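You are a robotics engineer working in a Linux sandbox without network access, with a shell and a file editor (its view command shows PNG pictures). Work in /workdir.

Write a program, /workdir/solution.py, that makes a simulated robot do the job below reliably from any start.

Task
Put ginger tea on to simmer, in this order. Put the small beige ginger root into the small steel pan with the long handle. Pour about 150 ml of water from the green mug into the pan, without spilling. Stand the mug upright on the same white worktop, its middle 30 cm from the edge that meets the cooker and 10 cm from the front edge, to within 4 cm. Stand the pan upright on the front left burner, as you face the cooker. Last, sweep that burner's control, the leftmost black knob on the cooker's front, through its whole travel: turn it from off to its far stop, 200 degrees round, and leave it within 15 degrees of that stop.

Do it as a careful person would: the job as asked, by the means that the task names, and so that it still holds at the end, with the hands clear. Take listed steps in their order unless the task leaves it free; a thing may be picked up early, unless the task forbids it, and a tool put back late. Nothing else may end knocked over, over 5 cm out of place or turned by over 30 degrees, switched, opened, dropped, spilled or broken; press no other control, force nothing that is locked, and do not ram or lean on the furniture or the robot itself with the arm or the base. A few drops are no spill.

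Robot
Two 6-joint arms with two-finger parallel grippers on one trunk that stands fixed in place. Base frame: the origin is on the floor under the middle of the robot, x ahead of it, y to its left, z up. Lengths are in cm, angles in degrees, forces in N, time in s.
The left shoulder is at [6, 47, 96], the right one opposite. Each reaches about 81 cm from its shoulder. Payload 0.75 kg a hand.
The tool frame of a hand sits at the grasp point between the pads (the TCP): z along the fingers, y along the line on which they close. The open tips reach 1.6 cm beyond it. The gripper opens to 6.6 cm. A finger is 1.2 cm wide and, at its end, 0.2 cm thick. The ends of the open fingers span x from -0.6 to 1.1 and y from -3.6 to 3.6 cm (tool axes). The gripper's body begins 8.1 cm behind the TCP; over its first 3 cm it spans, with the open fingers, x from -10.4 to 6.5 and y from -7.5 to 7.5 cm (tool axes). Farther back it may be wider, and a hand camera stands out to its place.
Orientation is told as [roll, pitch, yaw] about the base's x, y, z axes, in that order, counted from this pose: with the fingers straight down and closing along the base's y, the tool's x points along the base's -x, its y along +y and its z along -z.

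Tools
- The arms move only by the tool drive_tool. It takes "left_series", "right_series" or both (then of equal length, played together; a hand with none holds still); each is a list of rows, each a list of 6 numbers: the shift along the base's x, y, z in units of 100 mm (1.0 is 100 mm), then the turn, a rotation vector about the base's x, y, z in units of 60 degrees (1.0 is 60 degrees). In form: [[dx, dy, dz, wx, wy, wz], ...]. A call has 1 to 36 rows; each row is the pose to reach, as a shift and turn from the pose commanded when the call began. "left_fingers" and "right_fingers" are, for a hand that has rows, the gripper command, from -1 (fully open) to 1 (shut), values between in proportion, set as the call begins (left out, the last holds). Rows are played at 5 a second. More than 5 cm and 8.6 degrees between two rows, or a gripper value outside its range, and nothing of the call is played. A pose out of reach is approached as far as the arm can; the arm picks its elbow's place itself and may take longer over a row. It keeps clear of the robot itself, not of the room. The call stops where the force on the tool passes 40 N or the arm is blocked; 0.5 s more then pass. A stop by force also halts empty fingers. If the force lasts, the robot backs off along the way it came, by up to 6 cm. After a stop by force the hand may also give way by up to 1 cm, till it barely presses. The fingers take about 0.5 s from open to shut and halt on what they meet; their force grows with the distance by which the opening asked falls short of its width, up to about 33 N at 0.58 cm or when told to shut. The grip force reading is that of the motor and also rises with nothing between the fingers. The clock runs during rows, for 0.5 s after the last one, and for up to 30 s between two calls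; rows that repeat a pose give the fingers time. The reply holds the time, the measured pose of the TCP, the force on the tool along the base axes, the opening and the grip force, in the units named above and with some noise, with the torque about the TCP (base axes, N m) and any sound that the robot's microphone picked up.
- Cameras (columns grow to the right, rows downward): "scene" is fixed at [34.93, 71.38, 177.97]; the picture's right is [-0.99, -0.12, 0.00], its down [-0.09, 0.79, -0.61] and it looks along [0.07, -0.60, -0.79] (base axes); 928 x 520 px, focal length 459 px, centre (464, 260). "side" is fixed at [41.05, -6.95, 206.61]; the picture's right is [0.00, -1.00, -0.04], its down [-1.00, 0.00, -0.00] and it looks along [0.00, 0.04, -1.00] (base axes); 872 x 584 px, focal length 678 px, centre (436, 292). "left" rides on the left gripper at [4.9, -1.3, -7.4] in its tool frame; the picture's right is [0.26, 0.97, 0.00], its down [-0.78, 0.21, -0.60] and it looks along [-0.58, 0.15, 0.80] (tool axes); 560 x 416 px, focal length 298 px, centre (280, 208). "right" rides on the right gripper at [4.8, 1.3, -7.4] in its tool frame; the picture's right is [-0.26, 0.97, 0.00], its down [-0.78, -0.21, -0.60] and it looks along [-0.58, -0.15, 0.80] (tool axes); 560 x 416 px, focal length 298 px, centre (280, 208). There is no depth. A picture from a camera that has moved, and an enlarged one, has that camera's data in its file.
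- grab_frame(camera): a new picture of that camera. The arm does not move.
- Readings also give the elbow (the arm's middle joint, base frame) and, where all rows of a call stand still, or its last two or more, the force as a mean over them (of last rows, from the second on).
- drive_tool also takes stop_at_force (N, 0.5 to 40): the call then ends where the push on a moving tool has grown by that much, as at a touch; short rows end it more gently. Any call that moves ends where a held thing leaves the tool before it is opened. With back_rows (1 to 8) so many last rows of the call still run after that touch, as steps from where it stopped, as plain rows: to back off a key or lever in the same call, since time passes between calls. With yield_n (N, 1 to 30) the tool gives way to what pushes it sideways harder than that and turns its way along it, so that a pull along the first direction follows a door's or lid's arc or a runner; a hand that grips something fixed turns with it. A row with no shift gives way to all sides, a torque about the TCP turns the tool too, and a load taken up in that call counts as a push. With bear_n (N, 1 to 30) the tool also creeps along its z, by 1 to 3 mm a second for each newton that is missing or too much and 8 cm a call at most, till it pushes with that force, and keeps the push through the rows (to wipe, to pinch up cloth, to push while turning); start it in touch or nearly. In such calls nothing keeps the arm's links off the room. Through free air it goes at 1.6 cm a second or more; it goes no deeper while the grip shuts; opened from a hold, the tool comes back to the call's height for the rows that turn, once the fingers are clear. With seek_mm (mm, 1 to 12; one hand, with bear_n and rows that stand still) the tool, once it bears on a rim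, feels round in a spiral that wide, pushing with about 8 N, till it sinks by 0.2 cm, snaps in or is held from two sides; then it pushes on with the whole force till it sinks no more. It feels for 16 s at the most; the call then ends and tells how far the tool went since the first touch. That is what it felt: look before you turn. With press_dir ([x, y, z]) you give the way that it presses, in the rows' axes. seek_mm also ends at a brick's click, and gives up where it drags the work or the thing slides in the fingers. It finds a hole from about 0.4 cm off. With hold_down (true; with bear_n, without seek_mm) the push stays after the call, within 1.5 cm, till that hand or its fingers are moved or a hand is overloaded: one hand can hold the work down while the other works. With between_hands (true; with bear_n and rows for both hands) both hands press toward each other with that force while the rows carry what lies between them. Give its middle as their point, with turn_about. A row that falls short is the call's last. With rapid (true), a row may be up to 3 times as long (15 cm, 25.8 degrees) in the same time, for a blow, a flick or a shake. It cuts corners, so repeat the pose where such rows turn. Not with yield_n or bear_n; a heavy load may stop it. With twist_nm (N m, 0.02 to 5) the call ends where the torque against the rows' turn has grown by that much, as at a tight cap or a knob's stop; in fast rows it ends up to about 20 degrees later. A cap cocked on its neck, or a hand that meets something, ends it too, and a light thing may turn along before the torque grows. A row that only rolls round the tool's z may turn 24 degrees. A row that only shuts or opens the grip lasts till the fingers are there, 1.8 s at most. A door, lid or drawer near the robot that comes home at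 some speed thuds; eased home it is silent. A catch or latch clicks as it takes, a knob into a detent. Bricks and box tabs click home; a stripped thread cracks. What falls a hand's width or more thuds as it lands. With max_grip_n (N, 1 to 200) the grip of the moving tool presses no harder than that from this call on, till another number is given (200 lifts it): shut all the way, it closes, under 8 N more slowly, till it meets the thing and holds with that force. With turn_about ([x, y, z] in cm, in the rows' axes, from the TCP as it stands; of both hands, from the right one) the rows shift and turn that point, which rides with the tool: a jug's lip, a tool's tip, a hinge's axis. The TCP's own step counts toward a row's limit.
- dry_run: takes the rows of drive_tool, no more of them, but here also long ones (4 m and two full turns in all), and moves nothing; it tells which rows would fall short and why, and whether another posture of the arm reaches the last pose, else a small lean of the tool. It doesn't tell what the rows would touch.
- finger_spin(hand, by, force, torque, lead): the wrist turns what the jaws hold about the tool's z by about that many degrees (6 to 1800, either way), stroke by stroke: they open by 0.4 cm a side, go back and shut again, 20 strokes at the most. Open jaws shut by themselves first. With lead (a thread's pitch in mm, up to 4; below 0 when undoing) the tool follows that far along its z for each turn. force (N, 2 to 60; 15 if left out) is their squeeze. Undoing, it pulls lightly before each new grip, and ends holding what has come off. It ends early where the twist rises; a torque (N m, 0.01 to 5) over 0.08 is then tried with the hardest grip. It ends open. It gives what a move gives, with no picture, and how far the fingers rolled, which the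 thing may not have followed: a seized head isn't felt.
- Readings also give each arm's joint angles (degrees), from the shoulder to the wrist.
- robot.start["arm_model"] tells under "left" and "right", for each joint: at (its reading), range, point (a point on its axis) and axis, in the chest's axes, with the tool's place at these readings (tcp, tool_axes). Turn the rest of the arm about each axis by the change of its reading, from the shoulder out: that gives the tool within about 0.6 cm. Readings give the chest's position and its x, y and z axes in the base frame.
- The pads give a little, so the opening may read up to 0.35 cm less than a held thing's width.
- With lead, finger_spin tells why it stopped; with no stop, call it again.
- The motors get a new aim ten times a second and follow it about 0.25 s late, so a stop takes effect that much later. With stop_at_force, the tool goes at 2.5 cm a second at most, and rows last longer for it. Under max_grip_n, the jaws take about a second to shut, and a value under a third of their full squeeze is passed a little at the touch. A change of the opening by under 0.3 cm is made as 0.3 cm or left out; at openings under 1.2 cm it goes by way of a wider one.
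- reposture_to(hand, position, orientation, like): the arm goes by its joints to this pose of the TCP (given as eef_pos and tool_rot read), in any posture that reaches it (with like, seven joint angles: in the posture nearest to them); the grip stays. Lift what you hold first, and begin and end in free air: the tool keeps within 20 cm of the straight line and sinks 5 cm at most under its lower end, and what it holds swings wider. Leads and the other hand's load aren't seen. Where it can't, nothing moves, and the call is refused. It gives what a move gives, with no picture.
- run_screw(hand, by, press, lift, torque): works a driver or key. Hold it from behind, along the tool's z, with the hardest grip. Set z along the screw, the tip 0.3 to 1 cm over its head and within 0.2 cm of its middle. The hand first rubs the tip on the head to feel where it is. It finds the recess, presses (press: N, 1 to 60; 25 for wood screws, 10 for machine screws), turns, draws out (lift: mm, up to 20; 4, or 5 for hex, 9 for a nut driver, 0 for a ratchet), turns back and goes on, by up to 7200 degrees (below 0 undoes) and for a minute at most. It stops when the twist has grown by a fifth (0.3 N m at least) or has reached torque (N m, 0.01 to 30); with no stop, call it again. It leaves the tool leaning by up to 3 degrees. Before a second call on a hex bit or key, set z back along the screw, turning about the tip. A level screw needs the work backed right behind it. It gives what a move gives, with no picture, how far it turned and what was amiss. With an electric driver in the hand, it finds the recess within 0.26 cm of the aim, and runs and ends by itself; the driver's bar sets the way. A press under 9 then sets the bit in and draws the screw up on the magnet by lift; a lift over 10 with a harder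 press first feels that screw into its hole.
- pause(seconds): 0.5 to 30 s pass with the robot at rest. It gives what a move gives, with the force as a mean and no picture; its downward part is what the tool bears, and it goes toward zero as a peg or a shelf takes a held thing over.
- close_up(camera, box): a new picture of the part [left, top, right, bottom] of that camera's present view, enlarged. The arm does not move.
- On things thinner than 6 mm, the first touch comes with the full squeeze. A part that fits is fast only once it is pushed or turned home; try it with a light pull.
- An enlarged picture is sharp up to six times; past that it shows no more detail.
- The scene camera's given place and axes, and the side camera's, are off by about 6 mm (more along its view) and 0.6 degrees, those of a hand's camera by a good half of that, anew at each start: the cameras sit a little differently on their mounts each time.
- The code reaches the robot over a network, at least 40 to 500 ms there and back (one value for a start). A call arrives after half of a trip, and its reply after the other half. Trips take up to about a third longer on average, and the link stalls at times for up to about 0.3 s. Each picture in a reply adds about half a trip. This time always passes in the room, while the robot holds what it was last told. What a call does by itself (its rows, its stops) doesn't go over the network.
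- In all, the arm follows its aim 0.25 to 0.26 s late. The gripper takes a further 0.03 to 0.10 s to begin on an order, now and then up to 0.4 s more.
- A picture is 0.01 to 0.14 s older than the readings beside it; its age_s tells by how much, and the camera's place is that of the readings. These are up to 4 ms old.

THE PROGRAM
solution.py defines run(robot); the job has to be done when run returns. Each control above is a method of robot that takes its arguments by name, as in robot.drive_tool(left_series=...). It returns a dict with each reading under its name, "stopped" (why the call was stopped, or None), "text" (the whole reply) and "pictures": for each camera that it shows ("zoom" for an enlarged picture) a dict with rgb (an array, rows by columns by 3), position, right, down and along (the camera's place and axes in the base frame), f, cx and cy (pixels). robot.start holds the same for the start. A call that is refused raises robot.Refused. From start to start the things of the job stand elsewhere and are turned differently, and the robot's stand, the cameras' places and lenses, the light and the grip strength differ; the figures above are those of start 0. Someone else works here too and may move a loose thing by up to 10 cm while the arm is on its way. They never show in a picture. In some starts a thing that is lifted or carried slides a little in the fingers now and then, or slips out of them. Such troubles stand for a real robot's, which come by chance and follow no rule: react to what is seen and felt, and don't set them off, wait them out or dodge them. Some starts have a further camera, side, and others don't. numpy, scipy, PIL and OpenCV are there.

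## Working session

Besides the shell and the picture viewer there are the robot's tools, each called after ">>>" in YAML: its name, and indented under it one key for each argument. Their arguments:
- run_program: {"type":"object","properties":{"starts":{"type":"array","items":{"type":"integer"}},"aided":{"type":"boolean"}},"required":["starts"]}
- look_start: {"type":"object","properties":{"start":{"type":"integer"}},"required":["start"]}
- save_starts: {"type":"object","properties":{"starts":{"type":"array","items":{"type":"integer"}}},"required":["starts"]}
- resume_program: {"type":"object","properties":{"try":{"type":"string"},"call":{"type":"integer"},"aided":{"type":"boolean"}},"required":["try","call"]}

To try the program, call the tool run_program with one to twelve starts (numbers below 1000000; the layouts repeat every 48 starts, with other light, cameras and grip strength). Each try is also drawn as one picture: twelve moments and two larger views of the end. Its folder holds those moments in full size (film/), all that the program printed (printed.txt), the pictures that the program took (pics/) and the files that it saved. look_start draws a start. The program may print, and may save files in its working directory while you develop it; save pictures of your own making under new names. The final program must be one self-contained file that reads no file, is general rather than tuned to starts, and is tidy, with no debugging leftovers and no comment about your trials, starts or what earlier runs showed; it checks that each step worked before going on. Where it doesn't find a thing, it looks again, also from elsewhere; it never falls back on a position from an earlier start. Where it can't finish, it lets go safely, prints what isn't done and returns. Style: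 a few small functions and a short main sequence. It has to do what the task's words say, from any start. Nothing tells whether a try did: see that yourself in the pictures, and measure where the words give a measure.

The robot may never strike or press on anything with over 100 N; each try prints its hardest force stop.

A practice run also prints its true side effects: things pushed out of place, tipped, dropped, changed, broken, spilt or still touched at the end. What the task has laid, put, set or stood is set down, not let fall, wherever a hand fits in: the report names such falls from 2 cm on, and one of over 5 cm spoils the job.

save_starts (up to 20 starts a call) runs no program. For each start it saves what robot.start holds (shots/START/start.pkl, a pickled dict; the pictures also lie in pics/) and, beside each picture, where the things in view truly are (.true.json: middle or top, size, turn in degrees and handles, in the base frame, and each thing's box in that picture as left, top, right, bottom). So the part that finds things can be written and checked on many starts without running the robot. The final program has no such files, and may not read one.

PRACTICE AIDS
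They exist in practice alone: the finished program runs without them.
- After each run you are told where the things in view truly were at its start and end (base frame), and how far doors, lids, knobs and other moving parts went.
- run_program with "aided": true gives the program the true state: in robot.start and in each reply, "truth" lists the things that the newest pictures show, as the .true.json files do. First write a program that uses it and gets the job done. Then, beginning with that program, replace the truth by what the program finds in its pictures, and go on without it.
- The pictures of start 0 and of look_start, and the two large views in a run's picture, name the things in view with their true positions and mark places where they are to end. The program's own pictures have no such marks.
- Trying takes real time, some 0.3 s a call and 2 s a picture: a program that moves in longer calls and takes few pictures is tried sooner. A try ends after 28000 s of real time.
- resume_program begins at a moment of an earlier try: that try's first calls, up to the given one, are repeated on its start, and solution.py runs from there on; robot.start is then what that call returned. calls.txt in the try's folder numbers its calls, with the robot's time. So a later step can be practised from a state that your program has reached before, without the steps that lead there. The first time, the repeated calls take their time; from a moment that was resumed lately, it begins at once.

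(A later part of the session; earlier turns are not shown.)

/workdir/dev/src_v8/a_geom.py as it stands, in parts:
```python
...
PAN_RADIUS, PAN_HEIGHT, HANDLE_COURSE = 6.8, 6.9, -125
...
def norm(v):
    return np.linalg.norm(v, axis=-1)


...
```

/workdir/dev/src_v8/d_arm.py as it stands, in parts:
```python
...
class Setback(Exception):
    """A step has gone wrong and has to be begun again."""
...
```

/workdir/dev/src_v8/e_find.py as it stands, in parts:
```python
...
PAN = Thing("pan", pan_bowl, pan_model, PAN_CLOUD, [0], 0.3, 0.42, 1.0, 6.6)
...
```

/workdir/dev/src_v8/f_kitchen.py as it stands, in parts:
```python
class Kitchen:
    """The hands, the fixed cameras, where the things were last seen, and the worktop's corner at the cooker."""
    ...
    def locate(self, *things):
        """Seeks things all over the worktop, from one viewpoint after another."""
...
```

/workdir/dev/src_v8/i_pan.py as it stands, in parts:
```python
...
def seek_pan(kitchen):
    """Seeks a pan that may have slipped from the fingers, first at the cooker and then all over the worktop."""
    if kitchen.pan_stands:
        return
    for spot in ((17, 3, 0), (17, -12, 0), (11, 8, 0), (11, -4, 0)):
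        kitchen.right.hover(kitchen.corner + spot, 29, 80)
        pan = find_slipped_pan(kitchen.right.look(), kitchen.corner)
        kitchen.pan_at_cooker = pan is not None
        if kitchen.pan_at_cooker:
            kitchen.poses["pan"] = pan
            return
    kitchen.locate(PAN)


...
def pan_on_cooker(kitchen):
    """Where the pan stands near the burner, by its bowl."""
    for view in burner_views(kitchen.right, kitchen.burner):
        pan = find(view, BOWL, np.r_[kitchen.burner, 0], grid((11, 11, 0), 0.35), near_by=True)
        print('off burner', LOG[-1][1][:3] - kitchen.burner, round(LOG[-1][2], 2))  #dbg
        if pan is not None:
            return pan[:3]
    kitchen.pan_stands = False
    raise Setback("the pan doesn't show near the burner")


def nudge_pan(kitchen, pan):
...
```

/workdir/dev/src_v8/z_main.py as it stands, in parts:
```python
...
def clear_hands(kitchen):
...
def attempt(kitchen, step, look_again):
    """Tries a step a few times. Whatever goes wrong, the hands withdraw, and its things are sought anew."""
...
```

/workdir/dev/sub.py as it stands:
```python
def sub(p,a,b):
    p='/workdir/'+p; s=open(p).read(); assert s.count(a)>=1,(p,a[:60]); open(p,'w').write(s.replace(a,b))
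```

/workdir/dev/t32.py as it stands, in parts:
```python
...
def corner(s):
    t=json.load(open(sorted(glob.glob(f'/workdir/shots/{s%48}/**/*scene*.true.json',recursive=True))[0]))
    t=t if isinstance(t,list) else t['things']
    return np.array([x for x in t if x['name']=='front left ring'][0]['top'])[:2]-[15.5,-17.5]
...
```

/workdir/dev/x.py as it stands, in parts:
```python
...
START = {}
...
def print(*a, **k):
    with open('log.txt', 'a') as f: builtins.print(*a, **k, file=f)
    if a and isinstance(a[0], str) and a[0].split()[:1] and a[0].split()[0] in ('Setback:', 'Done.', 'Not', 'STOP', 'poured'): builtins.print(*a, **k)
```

View /workdir/runs/113_start43222/film.png

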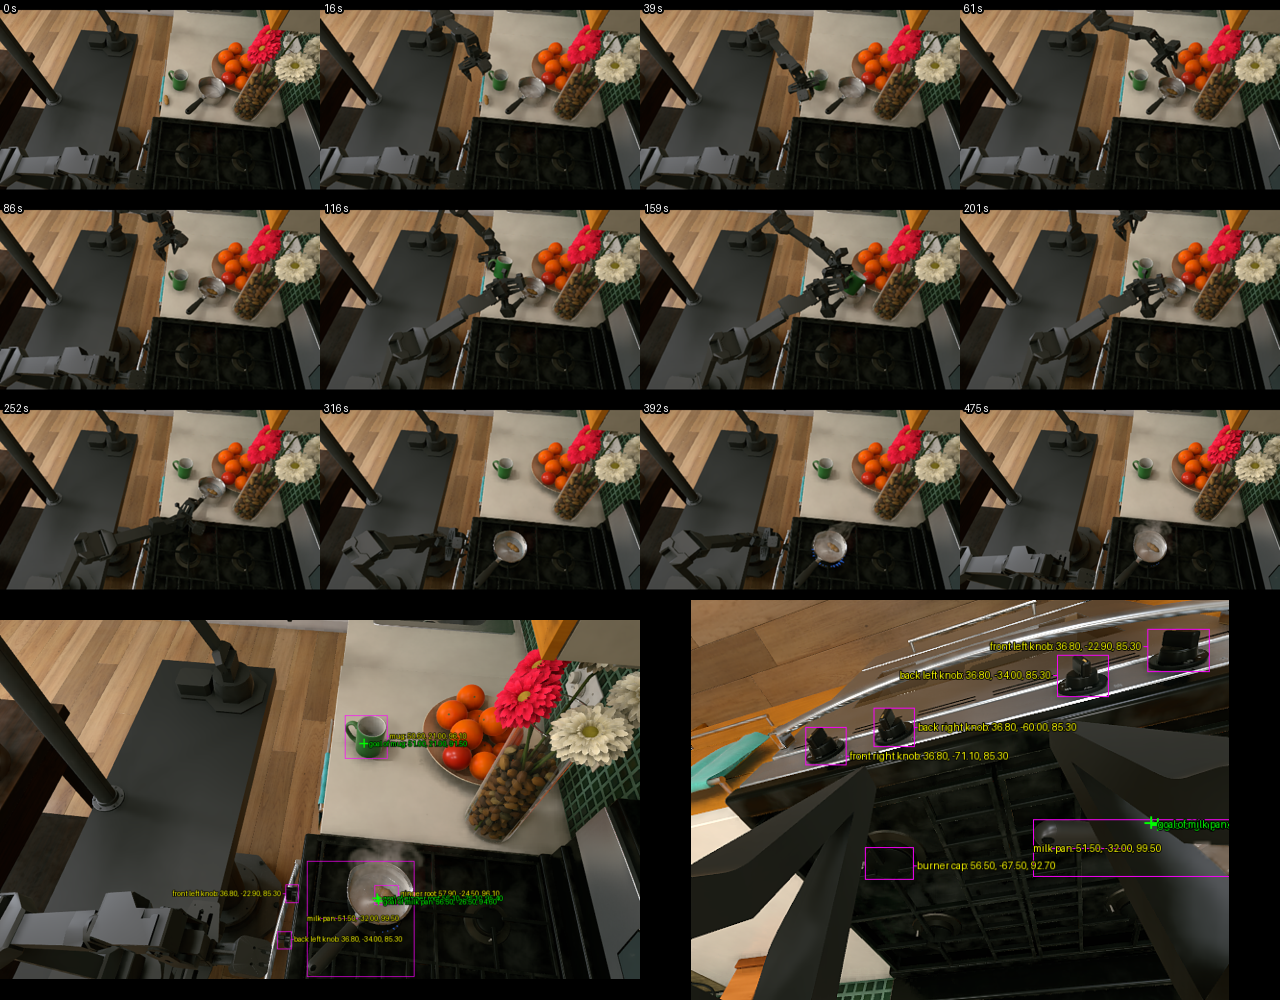

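```bash
cd /workdir && cat src/h_mug.py src/g_ginger.py src/k_knob.py
```

```text
# ---------------------------------------------------------------- the water

def water_volume(view, mug):
    """The ml that the mug holds, by two lines on its far wall; None if they don't show.

    One is the bluish waterline. The other, bright and lifted by refraction, is the floor's edge and gives the scale.
    """
    red, green, blue = np.moveaxis(np.log(view.rgb + 5), -1, 0)
    depths, course = np.arange(0.8, 11, 0.025), bearing(mug[:3] - view.eye)
    rim = mug[:3] + MUG_HEIGHT * Z + MUG_BORE * heading(course + np.linspace(-45, 45, 61))

    def change_down_wall(image, lean, order):
        wall = view.project(rim + depths[:, None, None] * (lean * heading(course + 90) - Z))
        return ndimage.gaussian_filter1d(sample(image, wall).mean(1), 2, order=order, mode="nearest")
    tint, leans = 2 * blue - 3 * red, np.linspace(-0.06, 0.06, 25)
    steps = np.array([change_down_wall(tint, lean, 1)[depths < 9.5] for lean in leans])
    lean, water = leans[steps.max(1).argmax()], depths[steps.max(0).argmax()]
    floors = water + (depths - water) / REFRACTION
    likely = (depths > water + 0.35) & (abs(floors - MUG_FLOOR_LINE) < 1.2)
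    ridge = -change_down_wall(red + green + blue, lean, 2) * likely
    print('lines', round(water, 2), round(steps.max(), 3), round(floors[ridge.argmax()], 2), round(ridge.max(), 4), end=' ')  #dbg
    if steps.max() < np.interp(water, (5, 7), (0.04, 0.014)) or ridge.max() <= 0:
        return None
    return (MUG_DEPTH - water * MUG_FLOOR_LINE / floors[ridge.argmax()]) * np.pi * MUG_BORE ** 2


def tilt_holding(volume):
    """The tilt at which the mug just holds so many ml."""
    return np.interp(volume, (0, 154, 207, 260, 342), (80, 54, 45, 31, 0))


def measure_water(kitchen):
    """How many ml the mug holds, by three looks; None if no waterline shows. Notes the mug's pose."""
    hand, volumes, poses = kitchen.left, [], []
    for distance in (21, 17, 14):
        mug, view = kitchen.look_down(hand, MUG, 2.5 * X + 7 * Z, distance, 86)
        zoomed = hand.close_up(view, mug[:3] + 7 * Z, 5)
        mug, score = fit([view, zoomed], mug_model, mug, [1, 1, 1, 5, 0, 0], 0.3)
        poses.append(np.r_[mug[:3], mug[3] % 360, 0, 0])
        volume = water_volume(zoomed, mug)
        print('water', mug[:4], round(score, 2), 'ml', volume and round(volume))  #dbg
        if score > 0.24 and volume is not None:
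            volumes.append(volume)
    kitchen.poses["mug"] = np.median(poses, axis=0)
    return np.median(volumes) if volumes else None


def mug_grip(mug, back):
    """One finger goes through the ear, rolled to its slant, so that the mug stays hooked if the grip slackens."""
    axes = axes_of(mug) @ turn(17 * Y) @ aim(108, 26)
    return placed(np.array([7.05, 0, 4.95]), mug) + (3.1 - back) * axes[:, 2], axes


def hooked(axes):
    """How the mug sits in the hand when it has these axes there: the ear's bend is between the fingers."""
    return -axes @ [7.0, 0, 5.5] - Z, axes


def take_mug(kitchen):
    """Scoops the mug up: with the fingers pointing up a little, its weight keeps the ear on them.

    Gives how far the arm's readings in this posture are off those with which it looks from above.
    """
    hand, mug = kitchen.left, kitchen.poses["mug"]
    hand.travel(*mug_grip(mug, 10.7))
    for back, reach in ((6.7, 2.4), (3.5, 1)):
        view = hand.look()
        spots = [mug, *candidates(view, mug_model, mug, grid([reach] * 3, 0.3), [0], 0.3, 3)]
        mug, score = best_fit(view, mug_model, spots, [2, 2, 2, 0.5, 0.5, 0.5], 0.6)
        print('near', mug, round(score, 2), turn_of(hand.skew))  #dbg
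        if score < 0.3:
            raise Setback("the mug isn't before the fingers")
        hand.move(*mug_grip(mug, back), speed=5, within=0.25, left_fingers=0.12)
    shift, kitchen.poses["mug"] = mug[:3] - kitchen.poses["mug"][:3], mug
    hand.move(*mug_grip(mug, 0), speed=3, left_fingers=0.35)
    hand.grasp(MUG, mug, 200)
    hand.hold = hooked(HOOKED_AXES)
    hand.move(hand.place + 11 * Z, tipped_up(hand.axes, CARRYING_TIP), speed=6, within=1.5)
    return shift


def pouring_pose(hand, pan, tilt, rise=0.0):
    """The mug's lowest edge is over the pan as well as its lip, for water runs down to it.

    The wrist rolls to the left; a mug that has slid in the fingers leans some other way, which is left to it.
    """
    course = bearing(pan - SHOULDERS[hand.side])
    rolled = turn(-heading(course) * tilt) @ turn(Z * (course + 246)) @ HOOKED_AXES.T @ hand.hold[1]
    toward = heading(bearing(rolled[:, 2]))
    lean = turn(np.cross(Z, toward) * tilt)
    aside = MUG_HEIGHT / 2 * np.sin(np.radians(max(tilt, 30))) + 0.6
    edge = pan - aside * toward - 0.3 * rise * heading(course) + (PAN_HEIGHT + 0.6 + rise) * Z
    return hand.bringing(edge - MUG_RADIUS * lean @ toward, turn(swing_between(rolled[:, 2], lean @ Z)) @ rolled)


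def check_pan(kitchen, view):
    stands = kitchen.poses["pan"]
    handle, score = fit([view.without_cooker(kitchen.corner)], pan_handle, stands, [2, 2, 0, 0, 0, 0])
    print('handle', round(norm(handle[:2] - stands[:2]), 1), round(score, 2), end=' ')  #dbg
    if score < 0.2 or norm(handle[:2] - stands[:2]) > 2:
        raise Setback("the pan has been moved")


def watch_mug(kitchen, pan):
    """The right hand's camera tells how the mug leans in the left hand. Gives the pan's place for that arm.

    A far tilted mug shows its foot edge on, which tells little: a small change then counts only in part.
    """
    hand, stands = kitchen.left, kitchen.poses["pan"]
    shift = np.r_[stands[:3] - pan, 0, 0, 0]
    view = kitchen.right.look(level=False)
    check_pan(kitchen, view)
    view = kitchen.right.close_up(view, placed(5 * Z, hand.held_pose() + shift), 11)
    slid = [hand.held_pose(turn([0, pitch, roll])) + shift for pitch in range(-10, 40, 10) for roll in (-10, 0, 10)]
    spots = [spot for pose in slid for spot in candidates(view, mug_body, pose, grid((4, 4, 3), 0.57), [0], 0.5, 3)]
    mug, _ = best_fit(view, mug_body, spots, [2, 2, 2, 0, 12, 12], 0.8)
    mug, score = fit([view], mug_body, mug, [2, 2, 2, 0, 12, 12], 0.5)
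    if score < 0.3:
        raise Setback("the mug doesn't show in the hand")
    before, axis = hand.hold[1][:, 2], hand.axes.T @ axes_of(mug)[:, 2]
    if hand.held_tilt > 45 and angle_between(before, axis) < 7:
        axis = axis + 2 * before
    hand.hold = hooked(turn(swing_between(HOOKED_AXES[:, 2], axis)) @ HOOKED_AXES)
    middles = placed(4.75 * Z, hand.held_pose()), placed(4.75 * Z, mug)
    new = stands + np.r_[middles[0] - middles[1], 0, 0, 0]  #dbg
    print('watch', round(score, 2), 'tilt', round(norm(mug[4:]), 1), 'slid', turn_of(hand.hold[1] @ HOOKED_AXES.T).round(), 'pan', (new[:3] - pan[:3]).round(1), true_tilt(hand, MUG), *(true_error(hand, np.r_[mug[:3], hand.held_pose()[3:]], stands) or ()))  #dbg
    return stands[:3] + middles[0] - middles[1]


def tip_mug(hand, pan, goal, step):
    """Tilts the mug over the pan, `step` degrees a row. Going back it rises, to make up for the arm's sag."""
    start = hand.held_tilt
    for _ in range(3):
        tilts = np.linspace(hand.held_tilt, goal, int(abs(goal - hand.held_tilt) / step) + 2)[1:]
        first, *rest = (pouring_pose(hand, pan + max(start - t, 0) / 6 * Z, t) for t in (*tilts, goal))
        hand.play(between((hand.place, hand.axes), first, 1, 4) + rest)
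        if abs(hand.held_tilt - goal) < 4:
            return
    raise Setback("the mug can't be tilted")


def pour(kitchen, volume):
    """Tilts the mug till it holds only the water to keep; to top up a short pour, a little farther."""
    hand, pan = kitchen.left, np.r_[kitchen.poses["pan"][:2], WORKTOP_Z]
    ready = tilt_holding(volume) - 9
    last = tilt_holding(kitchen.water_to_keep) + (1.3 if volume < kitchen.water_to_keep + 50 else 0)
    place, axes = pouring_pose(hand, pan, 20, rise=4.5)
    hand.move(np.r_[hand.place[:2], place[2] - 2], speed=6)
    hand.move(place, axes, speed=9, within=1.5)
    show(hand)  #dbg
    try:
        for rise in (2, 0.3):
            pan = watch_mug(kitchen, pan)
            hand.move(*pouring_pose(hand, pan, ready, rise), speed=6, within=0.6)
        for goal in ((ready + last) / 2, last):
            pan = watch_mug(kitchen, pan)
            tip_mug(hand, pan, goal, 1.0)
        hand.call("pause", seconds=6)
        show(hand); print('aimed', round(last, 1), round(hand.held_tilt, 1), true_tilt(hand, MUG))  #dbg
    finally:
        if hand.load and hand.held_tilt > 40:
            tip_mug(hand, pan, 33, 3.8)
            show(hand, 'back')  #dbg
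    watch_mug(kitchen, pan)


def leave_pan(hand):
    """Lifts the mug and swings it in by the wrist and the waist: far out, the shoulder is too weak to raise it."""
    lacking = WORKTOP_Z + PAN_HEIGHT + 4 - placed(MUG.cloud, hand.held_pose())[:, 2].min()
    tip = np.clip(3.6 * lacking, 0, 15)
    axes = tipped_up(hand.axes, tip) @ turn(tip / 3 * Z)
    hand.move(*hand.about_wrist(axes), speed=6)
    show(hand, 'tipped'); print(round(lacking, 1), true_tilt(hand, MUG))  #dbg
    if norm(hand.span) > 52:
        hand.play([hand.about_wrist(turn(-4 * step * Z) @ axes @ turn(step * Z), step) for step in range(1, 16)])
        show(hand, 'swung'); print(true_tilt(hand, MUG))  #dbg


def stand_mug(kitchen, goal):
    """The tool comes down as it took the mug, which lands on its edge and is rolled upright as the grip eases."""
    hand = kitchen.left
    stand = np.r_[goal[:2] - 0.9 * heading(EAR_COURSE)[:2], kitchen.poses["mug"][2], EAR_COURSE, 0, 0]
    place, axes = hand.taken_at
    axes = turn(Z * (EAR_COURSE - bearing(axes @ HOOKED_AXES[:, 0]))) @ axes
    place = np.r_[(placed(7 * X, stand) + axes[:, 2])[:2], place[2]]
    landing = tipped_up(axes, np.clip(angle_between(Z, axes @ hand.hold[1][:, 2]) - 22, 0, 14))
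    hanging = pose_of(place + landing @ hand.hold[0], landing @ hand.hold[1])
    shift = np.r_[stand[:2] - hanging[:2], max(stand[2] - placed(MUG.cloud, hanging)[:, 2].min() - 0.6, 0)]
    leave_pan(hand)
    hand.move(np.r_[(place + shift)[:2], hand.place[2]], tipped_up(axes, CARRYING_TIP), speed=8)
    show(hand, 'carried')  #dbg
    hand.set_down(place + shift, landing)
    show(hand); print(shift, true_tilt(hand, MUG))  #dbg
    hand.move(place, axes, speed=2, left_fingers=0.45)
    print('rolled', hand.place - place, true_tilt(hand, MUG))  #dbg
    kitchen.poses["mug"] = stand
    hand.let_go(-7 * hand.axes[:, 2])


def add_water(kitchen):
    goal = kitchen.corner + [10, 30, 0]
    for may_lack in (18, 18, 28, 28):
        volume = measure_water(kitchen)
        if kitchen.water_to_keep is None:
            if volume is None:
                raise Setback("no water shows in the mug")
            kitchen.water_to_keep = volume - 150
        short = volume is not None and volume > kitchen.water_to_keep + may_lack
        if not short and norm(placed(0.9 * X, kitchen.poses["mug"])[:2] - goal[:2]) < 2.3:
            print('poured', kitchen.water_to_keep + 150 - (volume or 0))  #dbg
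            return kitchen.park()
        if short:
            kitchen.overlook_pan()
        shift = take_mug(kitchen)
        try:
            if short:
                pour(kitchen, volume)
        finally:
            if kitchen.left.load:
                stand_mug(kitchen, goal + shift)
    raise Setback("the mug isn't emptied enough or isn't in its place")


# ---------------------------------------------------------------- the ginger

def ginger_grip(ginger, axes):
    """The tool's place with the fingertips beside the root, a little past its middle, just short of the worktop."""
    tips = ginger[:3] + 1.4 * heading(bearing(-axes[:, 0])) + (0.45 + 2.3 * abs(axes[2, 1]) - 0.6 * axes[2, 0]) * Z
    return tips - 1.6 * axes[:, 2] * [0.5, 0.5, 1]


def ginger_approach(side, ginger, obstacles):
    """Tool axes that come at the root steeply and lengthwise, as far as reach and room allow, with their opening."""
    toward = bearing(ginger[:3] - SHOULDERS[side])
    along = toward + (ginger[3] - toward + 90) % 180 - 90
    options = []
    for askew, dip, bank in product(range(-40, 41, 8), range(45, 95, 7), (-12, 0, 12)):
        axes, opening = turn(heading(along + askew) * bank) @ aim(along + askew, dip), max(4.8, 3.6 + abs(askew) / 17)
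        way = [ginger_grip(ginger, axes) - back * axes[:, 2] for back in (0, 4, 8)]
        if in_reach(side, way[0], axes):
            cloud = hand_cloud(opening) @ axes.T
            room = min(clearance(place + cloud, obstacles) for place in way)
            awkward = (askew / 30) ** 2 + abs(bank) / 40 + abs(dip - 78) / 80
            if room > 0.35:
                options.append((1.7 * np.log(room) - awkward, axes, opening))
    if not options:
        raise Setback("the ginger is out of reach, or too close behind something")
    return max(options, key=lambda option: option[0])[1:]


def inward_lift(hand, from_edge, obstacles):
    """The tool's pose that has the root up and in from the worktop's front edge, as far as reach and room allow."""
    start, cloud = (hand.place, hand.axes), hand_cloud(hand.opening)
    wrist = hand.place - (HAND_LENGTH + 5.5) * hand.axes[:, 2]
    wanted = np.clip(6.5 - from_edge, 0, max(FULL_STRETCH - norm(hand.span), 0) + 0.7)

    def merit(pose):
        room = min(clearance(place + cloud @ axes.T, obstacles) for place, axes in between(start, pose, 1.5, 4))
        return room - abs(pose[0][0] - start[0][0] - wanted) / 3
    swung = (turn(-angle * Y) @ hand.axes for angle in range(16))
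    return max(((drawn_in(hand.side, wrist + HAND_LENGTH * axes[:, 2], axes), axes) for axes in swung), key=merit)


def take_ginger(kitchen):
    hand, obstacles = kitchen.left, kitchen.obstacles(MUG, PAN)
    ginger, _ = kitchen.look_down(hand, GINGER, Z, 12, 80)
    axes, opening = ginger_approach(hand.side, ginger, obstacles)
    hand.move(ginger_grip(ginger, axes) - 10 * axes[:, 2], axes)
    hand.move(ginger_grip(ginger, axes) - 4 * axes[:, 2], axes, within=0.4)
    view = hand.look()
    ginger = search(view, ginger_model, ginger, grid((2, 2, 0), 0.3), [0], 0.4)
    ginger, score = fit([view], ginger_model, ginger, [2, 2, 1, 10, 0, 0], 0.6)
    print('near', ginger[:4], round(score, 2), turn_of(hand.skew), 'opening', opening)  #dbg
    if score < 0.35:
        raise Setback("the ginger isn't before the fingers")
    place = ginger_grip(ginger, axes)
    hand.move(place + 1.5 * Z, axes, speed=5, within=0.35, left_fingers=1 - opening / 3.3)
    hand.move(place, axes, speed=3, within=0.5)
    print('at ginger', hand.place - place, hand.reading('wrist_force'), axes[2])  #dbg
    hand.fingers(opening - 1.4)
    hand.touch(-Z, 3, 3)
    print('touched', hand.place - place, hand.reading('wrist_force'))  #dbg
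    hand.grasp(GINGER, ginger, 20)
    print('gripped', hand.place - place, hand.opening)  #dbg
    if hand.opening > opening - 1.5:
        hand.let_go(5 * Z)
        raise Setback("the fingers have caught more than the ginger")
    del kitchen.poses["ginger"]
    hand.move(*inward_lift(hand, ginger[0] - kitchen.corner[0], obstacles), speed=7)
    print('lifted', hand.place - place)  #dbg


def release_pose(hand, pan):
    """The tool's lowest pose over the pan's middle: the hand's camera stays above the rim, the root above the floor."""
    course = bearing(pan[:3] - SHOULDERS[hand.side])
    root = hand.hold[0] + GINGER_CLOUD @ hand.hold[1].T

    def lowest(dip):
        axes = aim(course, dip)
        return pan[:3] + max(PAN_HEIGHT + 0.2 - CAMERA_PLACE @ axes[2], 0.3 - (root @ axes[2]).min()) * Z, axes
    return first_in_reach(hand.side, map(lowest, range(68, 30, -1)))


def ginger_in_pan(kitchen):
    """Whether a patch much yellower than the steel shows in the pan's opening."""
    pan, view = kitchen.look_down(kitchen.left, BOWL, 3 * Z, 21, 70)
    opening = np.zeros_like(view.hidden)
    cv2.fillConvexPoly(opening, view.project(placed(tube(6.3, PAN_HEIGHT, PAN_HEIGHT), pan)).astype(np.int32), 1)
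    red, _, blue = cv2.GaussianBlur(view.rgb, (0, 0), 1)[(opening > 0) & (view.hidden == 0)].T
    yellow = (red - blue) / (red + 10)
    print('ginger area', (yellow > np.median(yellow) + 0.28).sum() / view.scale(pan[:3]) ** 2)  #dbg
    return (yellow > np.median(yellow) + 0.28).sum() > 1.5 * view.scale(pan[:3]) ** 2


def put_ginger(kitchen):
    hand = kitchen.left
    if "ginger" not in kitchen.poses:
        if ginger_in_pan(kitchen):
            return
        kitchen.locate(GINGER)
    take_ginger(kitchen)
    pan, _ = kitchen.look_down(hand, BOWL, 4 * Z, 19, 70, aside=0.75)
    place, axes = release_pose(hand, pan)
    hand.move(np.r_[place[:2], pan[2] + 14], axes, within=0.6)
    hand.move(place + 2.5 * Z, axes, speed=6, within=0.4)
    hand.move(place, axes, speed=3)
    print('release', place - pan[:3], hand.place - place, 'dip', round(angle_between(Z, axes[:, 2]) - 90))  #dbg
    hand.let_go(12 * Z)
    if not ginger_in_pan(kitchen):
        raise Setback("the ginger doesn't show in the pan")


# ---------------------------------------------------------------- the knob

def knob_grip(pivot, swing, back=0.0):
    """The tool's pose on the knob's base, swung about the knob's axis. It dips, to clear the robot's stand."""
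    around = turn(-X * swing)
    return pivot + around @ [-2.35 - back, 0.2, 0.7], around @ aim(0, 47)


def read_knob(hand, pivot, swing, reach, off=(0, 0, 0)):
    """Where the knob near this place stands and how far it is turned, seen from so much farther off."""
    for back, look_swing in ((2.4, swing), (3.6, swing + 12), (5, 10)):
        hand.move(*knob_grip(pivot + off, look_swing, back), within=0.5, **{f"{hand.side}_fingers": -1})
        view = hand.look()
        spots = candidates(view, dial_model, np.r_[pivot, 0, 0, -90], grid([reach] * 3, (0.7, 0.3, 0.3)), [0], 0.3, 3)
        dial, score = best_fit(view, dial_model, spots, [2, 2, 2, 0, 0, 0], 0.5)
        mark = search(view, mark_model, dial, grid((0, 0.16, 0.16), 0.05), range(-60, 300, 4), 0.08)
        mark, plain = fit([view], mark_model, mark, [0, 0.5, 0.5, 15, 0, 0], 0.12)
        print('knob', dial[:3] - pivot, round(score, 2), 'angle', round(mark[3], 1), round(plain, 2), true_knob(hand))  #dbg
        if score > 0.3 and plain > 0.4:
            return dial[:3], mark[3]
    raise Setback("the knob doesn't show")


def stroke_start(side, pivot):
    """The first swing about the knob's axis at which the wrist keeps away from the shoulder and from its stops."""
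    def easy(swing):
        poses = [knob_grip(pivot, swing, back) for back in (0, 3.4)]
        return all(norm(span_of(side, *pose)) > 15 and 0 < postures(side, *pose)[0][6] < 160 for pose in poses)
    return next(filter(easy, range(-25, 10, 5)), 10)


def stroke_knob(hand, pivot, start, swing):
    """Turns the knob by its round base, bearing lightly on it, with a grip so light that it slips at the stop."""
    hand.move(*knob_grip(pivot, start, 1.3), speed=4, within=0.3)
    hand.move(*knob_grip(pivot, start), speed=3)
    hand.touch(X, 3, 5)
    print('at', turn(X * start) @ (hand.place - pivot), hand.reading('wrist_force'))  #dbg
    hand.fingers(0, rows=8, max_grip_n=14)
    place, axes = hand.place, hand.axes
    swings = [*np.linspace(0, swing, int(swing / 4) + 2)[1:], swing]
    hand.play([(pivot + turn(-X * a) @ (place - pivot), turn(-X * a) @ axes) for a in swings],
              bear_n=5, press_dir=X.tolist())
    print('turned', round(swing), hand.opening, turn(X * (start + swing)) @ (hand.place - pivot), hand.reading('wrist_force'))  #dbg
    hand.fingers(6.6, rows=4)
    hand.move(hand.place - 3 * X, speed=8)


def turn_knob(kitchen):
    """The first look is from above the knob. It is at its stop when it reads so and a stroke turns it no more."""
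    hand = kitchen.right
    pivot = kitchen.corner + [-2.8, -14, -6]
    first = stroke_start(hand.side, pivot)
    level, over_knob = max(first, 0), (-2.1, 0, 4.2)
    hand.travel(*knob_grip(pivot + over_knob, level, 2.4))
    pivot, _ = read_knob(hand, pivot, level, 4, over_knob)
    hand.move(*knob_grip(pivot, level, 4.2), speed=6, within=1.5)
    before = 0
    for _ in range(16):
        pivot, angle = read_knob(hand, pivot, first, 1.5)
        if KNOB_TRAVEL - 7 < angle < before + 2:
            return hand.move(hand.place + 15 * Z)
        stroke_knob(hand, pivot, first, np.clip(KNOB_TRAVEL + 12 - angle, 14, 42))
        before = angle
    raise Setback("the knob hasn't come to its far stop")
```

```bash
cd /workdir; grep -l Setback runs/0[89]*_start*/printed.txt runs/1[01]*_start*/printed.txt 2>/dev/null | while read f; do n=$(echo $f | sed -E 's/.*start([0-9]+).*/\1/'); [ $n -gt 4000 ] && echo "$f: $(grep -h Setback $f | sort | uniq -c | tr '\n' ';' | cut -c1-160)"; done
```

```text
runs/082_start4816/printed.txt:       1 Setback: the ginger isn't between the fingers;      1 Setback: the pan doesn't show from near by;
runs/085_start9641/printed.txt:       1 Setback: the pan isn't between the fingers;      5 Setback: the pan wasn't found;
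runs/088_start14406/printed.txt:       1 Setback: the ginger isn't between the fingers;
runs/094_start24006/printed.txt:       1 Setback: the mug isn't between the fingers;
runs/094_start24027/printed.txt:       1 Setback: the knob doesn't show;
runs/095_start24027/printed.txt:       1 Setback: the right arm is blocked;
runs/099_start33612/printed.txt:       1 Setback: the pan isn't between the fingers;
runs/099_start33636/printed.txt:       1 Setback: the ginger isn't between the fingers;
runs/099_start33644/printed.txt:       2 Setback: the ginger isn't between the fingers;
runs/100_start33644/printed.txt:       1 Setback: the ginger isn't between the fingers;      5 Setback: the ginger wasn't found;
runs/103_start38406/printed.txt:       1 Setback: the ginger isn't between the fingers;
runs/103_start38424/printed.txt:       1 Setback: the pan isn't between the fingers;      5 Setback: the pan wasn't found;
```

```bash
cd /workdir/dev && cat > ed.py <<'EOF'
from sub import sub
sub('src/i_pan.py','''        kitchen.pan_at_cooker = pan is not None
        if kitchen.pan_at_cooker:
            kitchen.poses["pan"] = pan
            return
    kitchen.locate(PAN)
''','''        if pan is not None:
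            kitchen.poses["pan"], kitchen.pan_at_cooker = pan, pan[1] < kitchen.corner[1] + 2 * PAN_RADIUS
            return
    kitchen.pan_at_cooker = False
    kitchen.locate(PAN)
''')
EOF
python3 ed.py && cat > e50.py <<'EOF'

KITCHEN = []; DONE = []
def mode():
    c = KITCHEN[0].corner
    return {(41, -9): 1, (31, 1): 0, (36, -14): 0, (31, -19): 2, (36, 6): 2, (36, 1): 1}[min([(41,-9),(31,1),(36,-14),(31,-19),(36,6),(36,1)], key=lambda p: norm(c[:2]-p))]
_grip, _stand, _on = grip_handle, stand_pan, pan_on_cooker
def grip_handle(hand, seen):
    if mode() == 0 and not DONE:
        DONE.append(1); raise Setback('forced before the grip')
    return _grip(hand, seen)
def stand_pan(kitchen, shift):
    if mode() == 1 and not DONE:
        DONE.append(1); raise Setback('forced while held')
    _stand(kitchen, shift)
def pan_on_cooker(kitchen):
    if mode() == 2 and not DONE:
        DONE.append(1); kitchen.pan_stands = False; raise Setback('forced on the grate')
    return _on(kitchen)
def run(robot):
    START.update(robot.start)
    kitchen = Kitchen(robot); KITCHEN.append(kitchen)
    attempt(kitchen, Kitchen.survey, None)
    builtins.print(attempt(kitchen, put_pan, seek_pan))
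    clear_hands(kitchen)
EOF
cd ..; dev/mk.sh src/z_main.py dev/e50.py
```

```text
built
```

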